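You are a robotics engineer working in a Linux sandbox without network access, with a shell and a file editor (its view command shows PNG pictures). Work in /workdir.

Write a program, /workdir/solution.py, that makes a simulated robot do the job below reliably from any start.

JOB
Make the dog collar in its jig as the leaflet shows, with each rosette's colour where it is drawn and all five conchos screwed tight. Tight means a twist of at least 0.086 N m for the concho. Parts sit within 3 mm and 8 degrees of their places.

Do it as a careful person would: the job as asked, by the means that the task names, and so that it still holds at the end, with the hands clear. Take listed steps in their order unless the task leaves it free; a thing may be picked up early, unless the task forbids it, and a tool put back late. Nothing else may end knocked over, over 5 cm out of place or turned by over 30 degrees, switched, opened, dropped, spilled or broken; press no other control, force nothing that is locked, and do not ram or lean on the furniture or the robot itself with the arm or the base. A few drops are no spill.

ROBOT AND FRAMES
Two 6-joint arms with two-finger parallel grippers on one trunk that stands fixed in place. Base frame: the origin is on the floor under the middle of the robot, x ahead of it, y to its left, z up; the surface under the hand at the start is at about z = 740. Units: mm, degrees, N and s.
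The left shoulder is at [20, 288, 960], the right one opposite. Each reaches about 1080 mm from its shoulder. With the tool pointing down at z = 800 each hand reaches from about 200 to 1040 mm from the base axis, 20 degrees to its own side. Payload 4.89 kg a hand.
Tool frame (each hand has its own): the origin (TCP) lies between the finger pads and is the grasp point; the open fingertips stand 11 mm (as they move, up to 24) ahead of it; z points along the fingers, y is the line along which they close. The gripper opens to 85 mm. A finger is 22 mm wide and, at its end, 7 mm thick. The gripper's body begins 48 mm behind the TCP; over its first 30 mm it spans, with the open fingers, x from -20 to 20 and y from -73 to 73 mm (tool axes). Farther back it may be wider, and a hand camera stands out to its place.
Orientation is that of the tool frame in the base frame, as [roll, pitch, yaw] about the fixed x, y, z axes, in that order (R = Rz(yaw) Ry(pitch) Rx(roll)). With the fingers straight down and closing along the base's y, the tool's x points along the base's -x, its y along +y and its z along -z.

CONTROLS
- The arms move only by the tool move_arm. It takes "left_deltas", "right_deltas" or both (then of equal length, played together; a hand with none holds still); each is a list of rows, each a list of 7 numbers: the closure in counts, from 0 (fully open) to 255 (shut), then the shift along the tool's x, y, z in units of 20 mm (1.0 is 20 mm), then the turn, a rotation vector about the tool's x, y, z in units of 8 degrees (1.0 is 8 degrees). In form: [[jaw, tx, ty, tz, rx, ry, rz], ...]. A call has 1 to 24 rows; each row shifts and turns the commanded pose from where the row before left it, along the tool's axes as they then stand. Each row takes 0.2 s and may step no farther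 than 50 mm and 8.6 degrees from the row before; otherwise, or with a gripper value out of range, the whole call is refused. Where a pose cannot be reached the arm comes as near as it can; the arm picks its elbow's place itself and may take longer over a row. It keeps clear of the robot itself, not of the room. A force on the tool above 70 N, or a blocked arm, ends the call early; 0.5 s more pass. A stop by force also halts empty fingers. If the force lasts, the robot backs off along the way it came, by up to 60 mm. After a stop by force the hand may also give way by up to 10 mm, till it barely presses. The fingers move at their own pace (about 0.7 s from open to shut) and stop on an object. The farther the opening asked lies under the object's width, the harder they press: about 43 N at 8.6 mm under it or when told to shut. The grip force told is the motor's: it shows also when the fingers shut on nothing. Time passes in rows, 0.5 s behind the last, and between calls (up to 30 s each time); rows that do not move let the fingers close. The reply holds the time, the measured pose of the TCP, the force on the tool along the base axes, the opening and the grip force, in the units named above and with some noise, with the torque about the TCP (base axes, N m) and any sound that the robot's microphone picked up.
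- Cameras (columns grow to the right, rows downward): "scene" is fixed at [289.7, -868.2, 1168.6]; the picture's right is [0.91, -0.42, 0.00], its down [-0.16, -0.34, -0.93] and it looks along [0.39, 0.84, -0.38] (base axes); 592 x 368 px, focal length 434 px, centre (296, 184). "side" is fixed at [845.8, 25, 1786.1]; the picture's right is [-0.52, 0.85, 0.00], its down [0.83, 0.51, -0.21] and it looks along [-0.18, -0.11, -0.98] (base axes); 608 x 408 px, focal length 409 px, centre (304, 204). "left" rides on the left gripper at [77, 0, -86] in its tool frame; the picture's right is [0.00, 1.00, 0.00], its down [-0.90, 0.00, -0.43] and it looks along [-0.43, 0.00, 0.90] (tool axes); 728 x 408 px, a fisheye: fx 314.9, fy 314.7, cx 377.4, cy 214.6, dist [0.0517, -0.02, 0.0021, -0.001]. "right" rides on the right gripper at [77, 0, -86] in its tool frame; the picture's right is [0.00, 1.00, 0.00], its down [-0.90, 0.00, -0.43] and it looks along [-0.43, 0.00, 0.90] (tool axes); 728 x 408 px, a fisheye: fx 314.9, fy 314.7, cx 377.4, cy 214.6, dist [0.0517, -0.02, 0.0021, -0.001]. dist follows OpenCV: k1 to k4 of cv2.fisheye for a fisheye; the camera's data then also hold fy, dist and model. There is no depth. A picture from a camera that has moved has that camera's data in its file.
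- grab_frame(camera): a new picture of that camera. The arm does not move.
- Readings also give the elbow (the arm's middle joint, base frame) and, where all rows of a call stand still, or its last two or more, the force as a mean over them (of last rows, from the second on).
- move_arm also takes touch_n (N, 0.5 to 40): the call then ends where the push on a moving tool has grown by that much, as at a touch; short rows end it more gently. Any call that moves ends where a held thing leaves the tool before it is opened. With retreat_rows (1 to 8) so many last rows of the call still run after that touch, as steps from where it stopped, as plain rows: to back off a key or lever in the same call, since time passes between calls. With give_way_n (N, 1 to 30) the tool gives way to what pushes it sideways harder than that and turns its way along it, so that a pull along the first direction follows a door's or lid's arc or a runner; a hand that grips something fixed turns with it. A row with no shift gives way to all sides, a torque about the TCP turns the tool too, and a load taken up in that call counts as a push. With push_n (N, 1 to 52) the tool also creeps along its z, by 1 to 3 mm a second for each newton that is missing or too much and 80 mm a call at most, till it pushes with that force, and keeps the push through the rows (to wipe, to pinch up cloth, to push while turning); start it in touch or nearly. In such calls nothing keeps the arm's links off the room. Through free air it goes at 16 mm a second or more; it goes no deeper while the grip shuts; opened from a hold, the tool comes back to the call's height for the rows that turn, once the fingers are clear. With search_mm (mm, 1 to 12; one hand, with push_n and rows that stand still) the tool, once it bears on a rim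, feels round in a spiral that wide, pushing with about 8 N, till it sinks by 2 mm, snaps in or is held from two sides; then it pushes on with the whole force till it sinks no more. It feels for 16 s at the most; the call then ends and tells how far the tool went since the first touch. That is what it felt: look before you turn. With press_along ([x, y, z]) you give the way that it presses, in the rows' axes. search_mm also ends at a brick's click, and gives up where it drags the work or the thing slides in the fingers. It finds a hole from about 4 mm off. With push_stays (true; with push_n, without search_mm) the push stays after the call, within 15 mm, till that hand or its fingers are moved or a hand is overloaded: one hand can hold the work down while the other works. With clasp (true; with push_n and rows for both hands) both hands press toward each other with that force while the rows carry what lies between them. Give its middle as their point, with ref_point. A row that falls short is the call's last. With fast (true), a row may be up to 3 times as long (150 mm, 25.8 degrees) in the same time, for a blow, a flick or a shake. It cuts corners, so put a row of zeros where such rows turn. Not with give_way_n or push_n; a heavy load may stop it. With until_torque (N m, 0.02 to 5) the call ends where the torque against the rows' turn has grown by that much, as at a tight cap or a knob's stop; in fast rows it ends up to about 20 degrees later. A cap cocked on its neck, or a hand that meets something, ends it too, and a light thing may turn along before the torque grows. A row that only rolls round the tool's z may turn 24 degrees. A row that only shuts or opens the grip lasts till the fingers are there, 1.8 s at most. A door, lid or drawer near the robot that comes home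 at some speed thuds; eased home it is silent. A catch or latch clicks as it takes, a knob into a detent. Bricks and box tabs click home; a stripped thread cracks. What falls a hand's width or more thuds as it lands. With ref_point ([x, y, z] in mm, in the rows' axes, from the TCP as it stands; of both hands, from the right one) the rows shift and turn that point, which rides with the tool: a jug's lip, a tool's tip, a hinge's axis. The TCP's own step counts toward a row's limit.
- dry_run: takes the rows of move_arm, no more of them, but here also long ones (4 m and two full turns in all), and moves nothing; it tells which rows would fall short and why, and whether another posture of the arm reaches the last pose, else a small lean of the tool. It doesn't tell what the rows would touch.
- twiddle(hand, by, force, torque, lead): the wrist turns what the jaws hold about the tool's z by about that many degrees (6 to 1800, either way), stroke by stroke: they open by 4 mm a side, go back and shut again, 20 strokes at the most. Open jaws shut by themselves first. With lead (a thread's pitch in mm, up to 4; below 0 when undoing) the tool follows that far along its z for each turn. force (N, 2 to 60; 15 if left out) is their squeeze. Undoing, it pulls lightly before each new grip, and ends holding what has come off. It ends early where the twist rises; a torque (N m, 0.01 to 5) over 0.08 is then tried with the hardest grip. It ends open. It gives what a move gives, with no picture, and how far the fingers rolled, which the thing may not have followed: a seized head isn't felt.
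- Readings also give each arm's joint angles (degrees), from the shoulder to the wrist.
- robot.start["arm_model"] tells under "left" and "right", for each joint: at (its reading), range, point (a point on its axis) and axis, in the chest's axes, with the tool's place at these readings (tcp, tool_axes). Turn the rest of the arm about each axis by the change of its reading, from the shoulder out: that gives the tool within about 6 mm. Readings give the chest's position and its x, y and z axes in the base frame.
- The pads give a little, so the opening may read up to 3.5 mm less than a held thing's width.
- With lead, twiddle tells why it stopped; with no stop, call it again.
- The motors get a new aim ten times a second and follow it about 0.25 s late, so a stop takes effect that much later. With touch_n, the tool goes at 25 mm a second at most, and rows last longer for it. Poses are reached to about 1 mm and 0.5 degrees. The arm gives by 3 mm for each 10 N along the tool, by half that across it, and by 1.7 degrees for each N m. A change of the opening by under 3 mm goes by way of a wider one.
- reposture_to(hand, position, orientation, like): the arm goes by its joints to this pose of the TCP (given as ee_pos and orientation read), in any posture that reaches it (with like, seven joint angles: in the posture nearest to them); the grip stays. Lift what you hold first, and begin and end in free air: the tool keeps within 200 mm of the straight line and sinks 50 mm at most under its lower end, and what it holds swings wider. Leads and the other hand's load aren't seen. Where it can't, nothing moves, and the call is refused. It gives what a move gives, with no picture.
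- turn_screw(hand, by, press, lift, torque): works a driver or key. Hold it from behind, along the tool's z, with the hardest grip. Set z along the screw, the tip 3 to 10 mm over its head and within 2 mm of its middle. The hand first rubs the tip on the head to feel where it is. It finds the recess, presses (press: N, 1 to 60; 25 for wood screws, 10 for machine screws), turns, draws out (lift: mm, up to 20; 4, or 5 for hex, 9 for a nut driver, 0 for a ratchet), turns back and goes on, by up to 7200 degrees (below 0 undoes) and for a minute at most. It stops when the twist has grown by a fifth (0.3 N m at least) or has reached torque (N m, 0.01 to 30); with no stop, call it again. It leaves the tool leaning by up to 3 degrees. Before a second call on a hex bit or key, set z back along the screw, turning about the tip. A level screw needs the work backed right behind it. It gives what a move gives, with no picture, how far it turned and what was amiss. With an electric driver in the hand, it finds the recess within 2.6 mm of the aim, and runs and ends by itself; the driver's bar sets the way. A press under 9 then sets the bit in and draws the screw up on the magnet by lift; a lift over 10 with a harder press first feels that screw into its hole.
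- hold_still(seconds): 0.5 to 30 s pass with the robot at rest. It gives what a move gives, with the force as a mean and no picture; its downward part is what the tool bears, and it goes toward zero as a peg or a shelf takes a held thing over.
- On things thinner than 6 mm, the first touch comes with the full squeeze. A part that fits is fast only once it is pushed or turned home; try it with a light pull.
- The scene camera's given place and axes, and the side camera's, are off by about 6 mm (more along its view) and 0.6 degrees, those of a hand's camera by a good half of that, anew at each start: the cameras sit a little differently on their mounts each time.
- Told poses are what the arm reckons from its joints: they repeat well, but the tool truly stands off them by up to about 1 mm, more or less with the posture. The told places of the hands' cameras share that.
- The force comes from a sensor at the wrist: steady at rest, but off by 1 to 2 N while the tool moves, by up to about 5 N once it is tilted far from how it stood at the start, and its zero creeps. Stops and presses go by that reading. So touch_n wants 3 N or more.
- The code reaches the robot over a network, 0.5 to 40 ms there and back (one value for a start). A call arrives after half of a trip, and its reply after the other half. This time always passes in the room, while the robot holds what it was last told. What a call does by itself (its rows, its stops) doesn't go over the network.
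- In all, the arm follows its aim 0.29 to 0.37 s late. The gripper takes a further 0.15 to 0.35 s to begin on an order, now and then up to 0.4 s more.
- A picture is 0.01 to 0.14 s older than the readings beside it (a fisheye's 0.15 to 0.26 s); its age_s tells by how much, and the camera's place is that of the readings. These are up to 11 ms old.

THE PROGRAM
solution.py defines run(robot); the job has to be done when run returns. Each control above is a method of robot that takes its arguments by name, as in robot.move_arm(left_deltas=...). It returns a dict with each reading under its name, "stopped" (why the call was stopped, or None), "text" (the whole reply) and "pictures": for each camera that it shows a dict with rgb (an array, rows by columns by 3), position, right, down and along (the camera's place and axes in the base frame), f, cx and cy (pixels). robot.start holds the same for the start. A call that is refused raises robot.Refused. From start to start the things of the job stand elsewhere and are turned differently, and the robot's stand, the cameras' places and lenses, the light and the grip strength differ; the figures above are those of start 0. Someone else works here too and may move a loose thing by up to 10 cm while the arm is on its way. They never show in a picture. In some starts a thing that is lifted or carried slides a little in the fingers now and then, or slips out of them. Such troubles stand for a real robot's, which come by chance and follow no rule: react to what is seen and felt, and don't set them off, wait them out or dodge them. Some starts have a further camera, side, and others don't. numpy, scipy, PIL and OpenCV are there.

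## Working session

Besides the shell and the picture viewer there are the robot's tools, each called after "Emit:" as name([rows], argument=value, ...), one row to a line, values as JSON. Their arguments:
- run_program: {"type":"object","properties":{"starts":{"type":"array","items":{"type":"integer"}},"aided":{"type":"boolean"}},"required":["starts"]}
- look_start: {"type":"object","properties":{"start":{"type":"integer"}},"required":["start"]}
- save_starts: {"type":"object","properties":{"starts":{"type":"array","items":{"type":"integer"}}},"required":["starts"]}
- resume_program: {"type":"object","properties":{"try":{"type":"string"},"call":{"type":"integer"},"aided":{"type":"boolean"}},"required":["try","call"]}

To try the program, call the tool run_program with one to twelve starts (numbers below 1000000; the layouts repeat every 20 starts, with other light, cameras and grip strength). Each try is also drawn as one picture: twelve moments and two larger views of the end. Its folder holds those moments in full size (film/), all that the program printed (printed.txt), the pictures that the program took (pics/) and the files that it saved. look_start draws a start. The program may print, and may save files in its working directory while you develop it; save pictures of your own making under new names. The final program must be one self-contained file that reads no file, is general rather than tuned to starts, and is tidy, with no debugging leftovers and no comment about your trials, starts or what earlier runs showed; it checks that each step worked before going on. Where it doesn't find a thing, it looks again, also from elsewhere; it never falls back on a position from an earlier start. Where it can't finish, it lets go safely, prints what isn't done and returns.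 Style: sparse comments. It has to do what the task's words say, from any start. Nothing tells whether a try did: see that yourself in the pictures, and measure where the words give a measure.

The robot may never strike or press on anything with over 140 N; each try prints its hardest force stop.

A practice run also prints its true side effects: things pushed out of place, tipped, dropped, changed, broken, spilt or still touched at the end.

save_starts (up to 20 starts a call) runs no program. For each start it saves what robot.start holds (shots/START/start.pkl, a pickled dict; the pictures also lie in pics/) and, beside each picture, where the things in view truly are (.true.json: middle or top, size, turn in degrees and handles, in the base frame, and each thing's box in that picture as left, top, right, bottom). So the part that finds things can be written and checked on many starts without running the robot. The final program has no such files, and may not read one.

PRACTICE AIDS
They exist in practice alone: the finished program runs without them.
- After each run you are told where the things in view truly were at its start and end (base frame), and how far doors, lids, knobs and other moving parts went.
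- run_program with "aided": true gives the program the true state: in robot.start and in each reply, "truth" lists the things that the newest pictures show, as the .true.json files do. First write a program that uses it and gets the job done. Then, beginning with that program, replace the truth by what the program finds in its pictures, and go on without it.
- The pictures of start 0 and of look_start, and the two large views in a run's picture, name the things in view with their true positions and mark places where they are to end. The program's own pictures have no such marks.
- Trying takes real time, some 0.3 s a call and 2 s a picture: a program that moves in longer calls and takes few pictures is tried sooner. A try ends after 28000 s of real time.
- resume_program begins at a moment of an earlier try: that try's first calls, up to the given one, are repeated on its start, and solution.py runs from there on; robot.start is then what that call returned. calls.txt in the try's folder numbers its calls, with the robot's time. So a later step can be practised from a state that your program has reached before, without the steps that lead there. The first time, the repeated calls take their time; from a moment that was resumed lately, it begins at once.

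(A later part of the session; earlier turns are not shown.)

```bash
cd /workdir && cat src/p1.py
```

```text
"""Assemble the concho dog collar in its jig, with the two hand cameras and touch.

Places are in mm in the bench frame, which each arm measures for itself: the origin is on
the board under the middle post, x points away from the robot, y runs along the posts.
"""
import math
from collections import namedtuple
from contextlib import suppress

import cv2
import numpy as np
from scipy.optimize import least_squares
from scipy.spatial.transform import Rotation as Rot

UP = np.array([0.0, 0.0, 1.0])
LEVEL = Rot.identity()
TABLE, AHEAD = 740.0, 535.0
CAMERA_ARM = 77.0
CLEAR_Z = 75.0

# The board, the jig and the parts.
BOARD_X, BOARD_Y, MAT_Z = (-70.0, 180.0), 370.0, -12.0
JIG_X, JIG_Y, JIG_Z = 28.0, 215.0, 16.0
POSTS, POST_TOP = (-112.0, -56.0, 0.0, 56.0, 112.0), 33.2
PEG_Z, REST_Z, HOLE_Z = 9.0, 10.0, 13.0
STONE_Z, RIM_Z, THREAD_Z = 8.6, 3.0, 30.4
STROKE, SEATING_TURN, TIGHT = 115.0, 800.0, 0.086
HUES = {"cream": -56, "teal": 181, "red": -4, "orange": -40, "green": 207}

# seat: the underside's height in the collar; grip: the fingertips' height over the underside.
Part = namedtuple("Part", "name width thick seat grip length", defaults=[None])
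FACE = Part("face strap", 28.0, 3.5, 15.8, -2.5, 290.0)
INLAY = Part("inlay strip", 15.0, 2.0, 19.3, -2.5, 276.0)
LARGE = Part("large rosette", 40.0, 3.5, 21.3, -2.0)
SMALL = Part("small rosette", 30.0, 3.0, 24.8, -2.0)
CONCHO = Part("concho", 22.0, 9.5, 27.8, 1.5)

# The leaflet's colours, post by post.
PATTERN = {LARGE: ("cream", "teal", "cream", "teal", "cream"),
           SMALL: ("teal", "red", "red", "red", "teal")}

# Where a camera looks down from to survey its half of the bench.
PEG_STATIONS = ((-35, 295),)
NEAR_STATIONS = ((-92, 90), (-92, 330), (118, 330), (118, 90))
FAR_STATIONS = ((-170, 160), (-170, 430), (10, 430), (150, 430), (150, 190), (10, 190), (10, 20))

Spot = namedtuple("Spot", "at width contrast spread")
Lead = namedtuple("Lead", "at score kind")


class Pose(namedtuple("Pose", "at turn")):
    def __mul__(self, other):
        return Pose(self.at + self.turn.apply(other.at), self.turn * other.turn)

    def inv(self):
        return Pose(-self.turn.inv().apply(self.at), self.turn.inv())

    def along(self, x=0.0, y=0.0, z=0.0):
        return Pose(self.at + self.turn.apply([x, y, z]), self.turn)


class Trouble(Exception):
    """A step did not work out."""


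def about(axis, degrees):
    return Rot.from_euler(axis, degrees, degrees=True)


def down(yaw=0.0, lean=0.0):
    """Fingers down. At yaw 0 the camera is on the robot's side; a positive lean lowers it."""
    return about("z", yaw) * about("y", 180.0 - lean)


def heading(turn):
    x, y, _ = turn.apply([0, 1, 0])
    return math.degrees(math.atan2(-x, y))


def tilt(turn):
    return math.degrees(math.acos(np.clip(turn.apply(UP)[2], -1, 1)))


def wrap(angle, period):
    return (angle + period / 2) % period - period / 2


def apart(a, b):
    return math.hypot(a[0] - b[0], a[1] - b[1])


def raised(point, z):
    return np.array([point[0], point[1], z], float)


def fingertip(opening):
    """How far the fingertips stand ahead of the TCP."""
    return 24.0 + 57.15 * (math.sqrt(1 - (opening / 114.3 - 0.1028) ** 2) - 0.9947)


def on_board(points, margin=0.0):
    x, y = points[..., 0], points[..., 1]
    return (x > BOARD_X[0] - margin) & (x < BOARD_X[1] + margin) & (abs(y) < BOARD_Y + margin)


def on_jig(points, margin=0.0):
    return (abs(points[..., 0]) < JIG_X + margin) & (abs(points[..., 1]) < JIG_Y + margin)


def ground(point):
    return JIG_Z if on_jig(point) else 0.0 if on_board(point) else MAT_Z


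def span(half, step):
    return np.arange(-round(half / step), round(half / step) + 1) * step


def circle(count):
    angles = np.arange(count) * 2 * np.pi / count
    return np.column_stack([np.cos(angles), np.sin(angles), np.zeros(count)])


# ---------------------------------------------------------------- pictures

def camera_axes(picture):
    return Rot.from_matrix(np.column_stack([picture[k] for k in ("right", "down", "along")]))


class Patch:
    """What a view shows at a grid of points: log lightness and, as a complex number, colour."""

    def __init__(self, view, points):
        self.points = points
        pixels = view.pixels(points).astype(np.float32)
        rgb = cv2.remap(view.rgb, pixels, None, cv2.INTER_CUBIC).clip(0, 255)
        logs = np.log(rgb + 10)
        self.light = logs.mean(-1)
        unclipped = ((5.56 - self.light) / 0.08).clip(0, 1)
        self.chroma = logs[..., 0] - logs[..., 1] + 1j * (logs[..., 2] - logs[..., 1]) - unclipped * view.grey
        framed = ((pixels > 2) & (pixels < np.array(view.rgb.shape[1::-1]) - 3)).all(-1)
        lit = np.linalg.norm((pixels - view.middle) / view.focal, axis=-1) < 1.13
        self.seen = framed & lit & ~view.hidden(points)

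    def within(self, reach):
        rows, columns = self.seen.shape
        return np.linalg.norm(self.points - self.points[rows // 2, columns // 2], axis=-1) <= reach

    def tint(self, colour):
        turned = self.chroma * np.exp(-1j * math.radians(HUES[colour]))
        return (turned.real - 2 * abs(turned.imag)).clip(0).astype(np.float32)

    def shows(self, colour):
        return (self.tint(colour) > 0.12) | ((self.light > 5.42) & (colour == "cream"))

    def paint(self, colour):
        """Tint on a linear scale, where blur does not shift an edge."""
        return self.tint(colour) * np.exp(self.light)

    def layers(self):
        shine = np.exp(self.light)
        return [shine, shine * self.chroma.real, shine * self.chroma.imag]

    def blackness(self):
        return (-self.light - abs(self.chroma)).astype(np.float32)

    def between_rails(self):
        """Low on narrow bright lines, such as the sides of the jig."""
        return -cv2.morphologyEx(self.light, cv2.MORPH_TOPHAT, np.ones((11, 11), np.uint8))


class View:
    """A fisheye picture together with the pose of the hand that took it."""

    def __init__(self, picture, arm):
        self.rgb = cv2.GaussianBlur(picture["rgb"].astype(np.float32), (0, 0), 0.6)
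        self.focal = np.array([picture["f"], picture["fy"]])
        self.middle = np.array([picture["cx"], picture["cy"]])
        self.dist = [*picture["dist"][::-1], 1.0]
        self.tool, self.opening = arm.pose, arm.opening
        self.told = Pose(arm.pose.at, arm.bench.turn.inv() * camera_axes(picture))
        self.place(arm.mount)
        self.grey = arm.grey
        board = self.plan([np.mean(BOARD_X), 0, 0], (120, 360), 6)
        bare = board.seen & ~on_jig(board.points, 15) & (abs(board.chroma) < 0.3)
        if bare.sum() > 50:
            self.grey += complex(np.median(board.chroma.real[bare]), np.median(board.chroma.imag[bare]))

    def place(self, mount):
        """Set the camera by its offset from the TCP and the error of its told axes."""
        self.eye, turn = self.told * Pose(mount[:3], Rot.from_rotvec(mount[3:], degrees=True))
        self.axes = turn.as_matrix()

    def pixels(self, points):
        local = (points - self.eye) @ self.axes
        radial = np.hypot(local[..., 0], local[..., 1]) + 1e-9
        angle = np.arctan2(radial, local[..., 2]).clip(0, 1.7)
        scale = angle * np.polyval(self.dist, angle ** 2) / radial
        return local[..., :2] * scale[..., None] * self.focal + self.middle

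    def hidden(self, points):
        """Whether the gripper stands between the camera and the points."""
        axes = self.tool.turn.as_matrix()
        eye = (self.eye - self.tool.at) @ axes
        rays = (points - self.eye) @ axes
        hidden = np.zeros(points.shape[:-1], bool)
        for face in (12.0, -12.0):
            share = (face - eye[0]) / np.minimum(rays[..., 0], -1e-6)
            y, z = abs(eye[1] + share * rays[..., 1]), eye[2] + share * rays[..., 2]
            beside = y - self.opening / 2
            finger = (beside > -0.5) & (z < fingertip(self.opening) + 3) & ((beside < 22) | (z < -15))
            hidden |= (share < 1) & (finger | (z < -45))
        return hidden

    def plan(self, centre, half, step, turn=LEVEL):
        """A rectified patch round a point; rows run along x, columns along y."""
        half_x, half_y = np.broadcast_to(half, 2)
        ex, ey, _ = turn.as_matrix().T
        return Patch(self, centre + span(half_x, step)[:, None, None] * ex
                     + span(half_y, step)[:, None] * ey)

    def onto(self, points, centre, normal=UP):
        """Slide points along their lines of sight onto a plane."""
        rays = points - self.eye
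        return self.eye + rays * (((centre - self.eye) @ normal) / (rays @ normal))[..., None]


def ring_mean(image, step, inner, outer, sector=None):
    x, y = np.meshgrid(span(outer, step), span(outer, step))
    kernel = (np.hypot(x, y) >= inner) & (np.hypot(x, y) <= outer)
    if sector is not None:
        kernel &= abs(wrap(np.degrees(np.arctan2(y, x)) - sector, 360)) <= 22.5
    kernel = kernel.astype(np.float32) / kernel.sum()
    return cv2.filter2D(image.astype(np.float32), -1, kernel, borderType=cv2.BORDER_REPLICATE)


def peak(patch, score, allowed=True):
    index = np.unravel_index(np.where(allowed, score, -np.inf).argmax(), score.shape)
    return patch.points[index], float(score[index])


def peaks(patch, score, least, gap):
    found = []
    score = np.where(patch.seen, score, -np.inf)
    while score.max() > least:
        found.append(peak(patch, score))
        score[np.linalg.norm(patch.points - found[-1][0], axis=-1) < gap] = -np.inf
    return found


def find_spot(view, guess, radius, layers, search, turn=LEVEL):
    """The round patch near a guess that differs most from its surround, or None."""
    step = radius / 12
    patch = view.plan(guess, search + 2 * radius, step, turn)
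    image = np.dstack(layers(patch))
    around, squares = (np.atleast_3d(ring_mean(a, step, 1.3 * radius, 1.8 * radius)) for a in (image, image ** 2))
    change = np.atleast_3d(ring_mean(image, step, 0, 0.8 * radius)) - around
    score = np.linalg.norm(change, axis=-1) - 1.5 * np.sqrt((squares - around ** 2).sum(-1).clip(0))
    at, _ = peak(patch, score, patch.within(search))
    for _ in range(3):
        patch = view.plan(at, 2 * radius, step, turn)
        image = np.dstack(layers(patch))
        reach = np.linalg.norm(patch.points - at, axis=-1) / radius
        outside = np.median(image[abs(reach - 1.55) < 0.25], axis=0)
        change = np.median(image[reach < 0.6], axis=0) - outside
        if not change.any() or patch.seen[reach < 1].mean() < 0.9:
            return None
        share = (image - outside) @ change / (change @ change)
        weight = (3 * share - 1).clip(0, 1) * (reach < 1.5)
        at = np.tensordot(weight, patch.points, 2) / weight.sum()
    if (share[abs(reach - 1.65) < 0.2] > 0.6).mean() > 0.1:
        return None
    spread = np.cov(patch.points.reshape(-1, 3).T, aweights=weight.ravel())
    return Spot(at, 2 * step * math.sqrt(weight.sum() / np.pi), change, spread)


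def crossing(views, points):
    """The point nearest to the lines of sight through the points, and by how much they miss it."""
    rays = [(p - v.eye) / np.linalg.norm(p - v.eye) for v, p in zip(views, points)]
    across = [np.eye(3) - np.outer(ray, ray) for ray in rays]
    at = np.linalg.solve(sum(across), sum(m @ v.eye for m, v in zip(across, views)))
    return at, max(np.linalg.norm(m @ (at - v.eye)) for m, v in zip(across, views))


def steepest(profiles, places):
    """Where each profile falls fastest, and how fast."""
    slopes = -np.gradient(cv2.GaussianBlur(profiles.astype(np.float32), (9, 1), 1.5), axis=1)
    best = slopes.argmax(1)
    return places[best], slopes[np.arange(len(best)), best]


# ---------------------------------------------------------------- strips and posts

def leather(part):
    return (lambda patch: patch.paint("orange") / 120) if part is FACE else Patch.blackness


def find_bar(view, centre, search, feature, width, length, least):
    """The best straight bar of a feature whose middle is near a point, or None."""
    step, best = 2.0, (least, None)
    patch = view.plan(centre, search + length / 2, step)
    image, seen = feature(patch), patch.seen.astype(np.float32)
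    middle = (len(image) - 1) / 2
    near = patch.within(search)
    side, piece = round((width / 2 + 5) / step), round(length / 6 / step)
    for yaw in range(-90, 90, 2):
        warp = cv2.getRotationMatrix2D((middle, middle), -yaw, 1)
        turned, clear = (cv2.warpAffine(a, warp, image.shape) for a in (image, seen))
        core, flank = cv2.blur(turned, (1, round(0.3 * width / step) * 2 + 1)), cv2.blur(turned, (3, 3))
        edge = (core - np.maximum(np.roll(flank, side, 0), np.roll(flank, -side, 0))).clip(0, 4 * least)
        edge[cv2.blur(clear, (3, 2 * side + 1)) < 0.9] = 0
        mean = cv2.blur(edge, (piece, 1))
        pieces = np.sort([np.roll(mean, round(k * piece), 1) for k in np.arange(-2.5, 3)], axis=0)
        score = cv2.blur(edge, (round(length / 2 / step) * 2 + 1, 3)) * (pieces[1] > least) * near
        row, column = np.unravel_index(score.argmax(), score.shape)
        if score[row, column] > best[0]:
            turn = about("z", yaw)
            at = centre + turn.apply([(row - middle) * step, (column - middle) * step, 0])
            best = (score[row, column], Pose(at, turn))
    return best[1]


def fit_strip(view, part, pose):
    """Fit a strip's edges and ends; its apparent length gives its height. None if it is not there."""
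    at, turn = pose
    feature = leather(part)
    for reach in (22.0, 5.0):
        patch = view.plan(at, (part.width / 2 + 6, part.length / 2 + reach), 0.25, turn)
        image = feature(patch)
        across, along = span(part.width / 2 + 6, 0.25), span(part.length / 2 + reach, 0.25)
        stations = np.linspace(-0.42, 0.42, 15) * part.length
        profiles = np.array([image[:, abs(along - s) < 5].mean(1) for s in stations])
        outer = across > part.width / 2 - 5
        plus, fall = steepest(profiles[:, outer], across[outer])
        minus, rise = steepest(profiles[:, ::-1][:, outer], across[outer])
        line = least_squares(lambda p: np.polyval(p, stations) - (plus - minus) / 2, [0, 0],
                             loss="cauchy", f_scale=0.3)
        spine = image[abs(across) < 0.3 * part.width].mean(0)
        outer = along > part.length / 2 - reach
        ends, _ = steepest(np.array([spine[outer], spine[::-1][outer]]), along[outer])
        at = at + turn.apply([line.x[1], (ends[0] - ends[1]) / 2, 0])
        turn = turn * about("z", -math.degrees(line.x[0]))
        at = view.eye + (at - view.eye) * part.length / ends.sum()
    straight = (abs(line.fun) < 0.6) & (abs(plus + minus - part.width) < 2.5) & (np.minimum(fall, rise) > 0.015)
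    return Pose(at, turn) if straight.mean() > 0.6 else None


def find_hole(view, guess, search, turn=LEVEL):
    spot = find_spot(view, guess, 2.8, Patch.layers, search, turn)
    round_hole = spot and 4 < spot.width < 7 and np.trace(spot.spread) < 0.15 * spot.width ** 2
    return spot.at if round_hole and np.linalg.norm(spot.contrast) > 6 else None


def fit_held_strip(view, pose):
    """The pose of a strip in the hand, from its holes. The fingers leave it free to slide and pitch."""
    holes = {y: find_hole(view, pose.along(y=y).at, 14, pose.turn) for y in POSTS}
    holes = {y: at for y, at in holes.items() if at is not None}
    if not holes:
        return None
    seen, layout = np.array(list(holes.values())), np.outer(list(holes), [0, 1, 0])
    trust = (seen - view.eye)[:, 2] ** 2 / ((seen - view.eye) ** 2).sum(1)

    def moved(p):
        return pose * Pose([0, p[0], p[1]], about("x", p[2]))

    def misfit(p, stiffness):
        at, turn = moved(p)
        gaps = (view.onto(seen, at, turn.apply(UP)) - at - turn.apply(layout)) @ turn.apply([0, 1, 0])
        return np.r_[gaps * trust, stiffness * p * [0.1, 1, 1]]

    fit = least_squares(misfit, np.zeros(3), args=(3.0,))
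    if abs(fit.fun).max() > 0.7:
        fit = least_squares(misfit, fit.x, args=(0.03,))
    return moved(fit.x) if abs(fit.fun).max() < 1 else None


def find_post(view, guess, search):
    """The top of a post that is seen from above, by its concentric edges, or None."""
    step = 0.1
    patch = view.plan(guess, search + 5, step)
    layers = np.dstack([patch.light, 0.6 * patch.chroma.real, 0.6 * patch.chroma.imag])
    detail = cv2.GaussianBlur(layers, (0, 0), 2) - cv2.GaussianBlur(layers, (0, 0), 15)
    rows, columns = np.gradient(detail, step, axis=(0, 1))
    energy = (rows ** 2 + columns ** 2).sum(-1)
    edges, busy = ((rows + 1j * columns) ** 2).sum(-1) / (energy + 0.04), energy / (energy + 0.04)
    around = span(3.6, step)[:, None] + 1j * span(3.6, step)
    rings = np.interp(abs(around), (0.8, 1.6, 2.4, 3.6), (0, 1, 1, 0)) * np.exp(2j * np.angle(around))
    rings /= abs(rings).sum()
    score = cv2.filter2D(edges.real, -1, rings.real) + cv2.filter2D(edges.imag, -1, rings.imag)
    score += (ring_mean(busy, step, 0, 2.8) - ring_mean(busy, step, 3.8, 5)) / 2
    at, score = peak(patch, score, patch.within(search))
    return at if score > 0.33 else None


def find_post_row(view, jig):
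    """The middle of the five posts, near that of the jig."""
    patch = view.plan(raised(jig.at, POST_TOP), (14, 190), 0.5, jig.turn)
    shine = np.exp(patch.light)
    score = ring_mean(shine, 0.5, 0, 1.7) - ring_mean(shine, 0.5, 2.3, 3.0)
    widened = cv2.dilate(score, np.ones((7, 17), np.uint8))
    comb = np.sort([np.roll(widened, round(y / 0.5), 1) for y in POSTS], axis=0)
    return peak(patch, comb[0] + comb[1] + score / 10, abs(span(190, 0.5)) < 70)[0]


# ---------------------------------------------------------------- rosettes

def spot_rosettes(view):
    patch = view.plan(raised(view.eye, REST_Z) + [60, 0, 0], (170, 240), 1.0)
    leads = []
    for part, colours in PATTERN.items():
        for colour in sorted(set(colours)):
            inner, outer, beyond = (ring_mean(patch.shows(colour), 1, a * part.width, b * part.width)
                                    for a, b in ((0.15, 0.3), (0.3, 0.43), (0.6, 0.7)))
            found = peaks(patch, np.minimum(inner, outer) - 1.5 * beyond, 0.4, part.width)
            leads += [Lead(at, score, (part, colour)) for at, score in found if at[0] < BOARD_X[1] + 70]
    return leads


def fit_rosette(views, part, colour, pose, stiffness=0.0):
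    """Fit a rosette's scalloped outline; the result has a petal on its x axis. None if it is not there."""
    spokes, radius = circle(96), 0.474 * part.width
    at, turn = pose
    for reach in (7.0, 3.5, 2.5):
        radii, edges = radius + span(reach, 0.15), []
        for view in views:
            patch = Patch(view, at + turn.apply(spokes)[:, None] * radii[:, None])
            found, _ = steepest(patch.paint(colour), radii)
            beyond, tint = radii - found[:, None], patch.tint(colour)
            inner = (tint * (beyond < -0.5)).sum(1) / (beyond < -0.5).sum(1).clip(1)
            outer = (tint * (beyond > 0.5)).sum(1) / (beyond > 0.5).sum(1).clip(1)
            good = (inner > 0.12) & (outer < 0.6 * inner) & (patch.seen | (abs(beyond) > 1)).all(1)
            edges.append((at + turn.apply(spokes) * found[:, None])[good])
        if min(map(len, edges)) < 25:
            return None

        def moved(p):
            return Pose(pose.at + p[:3], pose.turn * about("xy", p[3:5]))

        def misfit(p):
            centre, axes = moved(p)
            gaps = [stiffness * p[2:3], (0.02 + stiffness / 3) * p[3:5]]
            for view, points in zip(views, edges):
                flat = axes.inv().apply(view.onto(points, centre, axes.apply(UP)) - centre)
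                sight = axes.inv().apply(centre - view.eye)
                angle, reached = np.arctan2(flat[:, 1], flat[:, 0]), np.hypot(flat[:, 0], flat[:, 1])
                wall = 0.2 * part.thick * abs(flat @ sight / reached / sight[2])
                gaps.append(reached - radius - wall - p[5] * np.cos(12 * angle) - p[6] * np.sin(12 * angle))
            return np.concatenate(gaps)

        fit = least_squares(misfit, np.zeros(7), loss="soft_l1", f_scale=0.3)
        at, turn = moved(fit.x)
    if (abs(fit.fun) < 0.8).mean() < 0.7 or math.hypot(*fit.x[5:]) < 0.008 * part.width:
        return None
    return Pose(at, turn * about("z", math.degrees(math.atan2(fit.x[6], fit.x[5])) / 12))


def rosette_on_post(view, part, colour, post):
    rings = circle(24)[:, None] * np.array([0.2, 0.28, 0.36])[:, None] * part.width
    patch = Patch(view, raised(post, part.seat + part.thick) + rings)
    return patch.shows(colour).mean() > 0.85 and find_post(view, raised(post, POST_TOP), 5) is not None


# ---------------------------------------------------------------- conchos

def find_stone(view, guess, search):
    spot = find_spot(view, guess, 4.3, lambda patch: [patch.tint("teal")], search)
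    return spot if spot and 3 < spot.width < 11.5 and spot.contrast[0] > 0.1 else None


def rim_score(patch, step):
    """How well a grey disc of a concho's size stands out at each point."""
    layers = (patch.light, 2 * patch.chroma.real, 2 * patch.chroma.imag)
    gradients = [np.gradient(cv2.GaussianBlur(a.astype(np.float32), (0, 0), 0.5 / step), step) for a in layers]
    sectors = []
    for sector in range(0, 360, 45):
        sin, cos = math.sin(math.radians(sector)), math.cos(math.radians(sector))
        edge = np.sqrt(sum((sin * rows + cos * columns) ** 2 for rows, columns in gradients))
        sectors.append(ring_mean(edge, step, 10.0, 11.5, sector) - ring_mean(edge, step, 14.0, 16.0, sector))
    colourful = ring_mean(abs(patch.chroma), step, 6, 9)
    return np.sort(sectors, axis=0)[1:5].mean(0) * ((0.2 - colourful) / 0.1).clip(0, 1)


def spot_conchos(view):
    """Likely conchos with a score each; those that show their stone score over 1."""
    patch = view.plan(raised(view.eye, 0) + [55, 0, 0], (135, 190), 0.75)
    teal = patch.tint("teal")
    stones = ring_mean(teal, 0.75, 0, 3) - 2 * ring_mean(teal, 0.75, 7, 11)
    found = [(at, 1 + score) for at, score in peaks(patch, stones, 0.08, 15)]
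    found += [(at, score) for at, score in peaks(patch, rim_score(patch, 0.75), 0.03, 15)
              if all(apart(at, stone) > 15 for stone, _ in found)]
    leads = []
    for at, score in found:
        around = Patch(view, at + circle(32)[:, None] * np.array([16.0, 20.0, 24.0])[:, None])
        floor = (around.tint("green") > 0.1) | on_board(around.points, 8)
        metal = Patch(view, at + circle(24)[:, None] * np.array([6.5, 8.0, 9.5])[:, None])
        at = view.onto(at, raised(at, ground(at) + STONE_Z))
        rosette = on_jig(at, 10) and np.percentile(abs(metal.chroma), 75) > 0.25
        if floor.mean() > 0.6 and around.seen.mean() > 0.7 and not rosette:
            leads.append(Lead(at, score, CONCHO))
    return leads


def facing(views, stones):
    """How a concho is turned, from how foreshortened its stone looks in the views."""
    def misfit(turn):
        normal, total = turn.apply(UP), 0.0
        for view, stone in zip(views, stones):
            ray = stone.at - view.eye
            flatten = np.eye(3) - np.outer(ray / ray[2], UP)
            shape = flatten @ (np.eye(3) - 0.93 * np.outer(normal, normal)) @ flatten.T
            gap = np.linalg.norm(shape / np.trace(shape) - stone.spread / np.trace(stone.spread))
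            total += math.sqrt(gap + 0.05) + 0.002 * stone.width * normal @ ray / np.linalg.norm(ray)
        return total

    return min((about("yz", (lean, yaw)) for lean in range(0, 91, 10) for yaw in range(-180, 180, 5)), key=misfit)


def fit_concho(views, guess):
    """A concho's middle and turn, from a view from above and slanting ones. None if there is none."""
    floor = ground(guess)
    patch = views[0].plan(raised(guess, floor + RIM_Z), 30, 0.3)
    rim, score = peak(patch, rim_score(patch, 0.3), patch.within(14))
    sights = [(view, stone) for view in views if (stone := find_stone(view, guess, 14))]
    if len(sights) >= 2:
        views, stones = zip(*sights)
        at, miss = crossing(views, [stone.at for stone in stones])
        if miss < 2.5 and at[2] > floor + 3:
            turn = facing(views, stones)
            if score > 0.06 and apart(at, rim) < (3 if tilt(turn) < 25 else 1.5):
                at, turn = raised(rim, at[2]), LEVEL
            return Pose(at, turn if tilt(turn) > 25 else LEVEL).along(z=CONCHO.thick / 2 - STONE_Z)
    if score < 0.1:
        return None
    upright = any(apart(view.onto(stone.at, raised(rim, floor + STONE_Z)), rim) < 2.5 for view, stone in sights)
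    return Pose(raised(rim, floor + CONCHO.thick / 2), LEVEL if upright else about("x", 180))


def free_grips(view, at, floor, width, yaws, shifts):
    """The (yaw, shift along the tool's x) pairs, those with most room for the fingers first."""
    step, radius = 0.5, width / 2
    patch = view.plan(raised(at, floor + 6), radius + 28, step)
    outside = ~patch.within(radius + 2)
    coloured = (abs(patch.chroma) > 0.2) & (patch.tint("green") < 0.05)
    things = (coloured | (patch.light > np.median(patch.light) + 0.4)) & outside & patch.seen
    things = cv2.morphologyEx(things.astype(np.uint8), cv2.MORPH_OPEN, np.ones((5, 5), np.uint8)) > 0
    things |= (on_board(patch.points) & (floor < -4)) | (on_jig(patch.points) & (floor < JIG_Z - 4))
    room = step * (cv2.distanceTransform((~things).astype(np.uint8), cv2.DIST_L2, 5).clip(0, 10)
                   - cv2.distanceTransform(things.astype(np.uint8), cv2.DIST_L2, 5).clip(0, 20))
    fingers = np.array([[x, sign * (radius + y), 0] for x in span(11, 2.75) for y in (1, 6, 11) for sign in (-1, 1)])

    def merit(grip):
        cells = down(grip[0]).apply(fingers + [grip[1], 0, 0]) / step + len(room) // 2
        cells = cells.round().astype(int)
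        return room[cells[:, 0], cells[:, 1]].min() - 0.35 * abs(grip[1]) - abs(grip[0]) / 100

    return sorted(((yaw, shift) for yaw in yaws for shift in shifts), key=merit, reverse=True)
```

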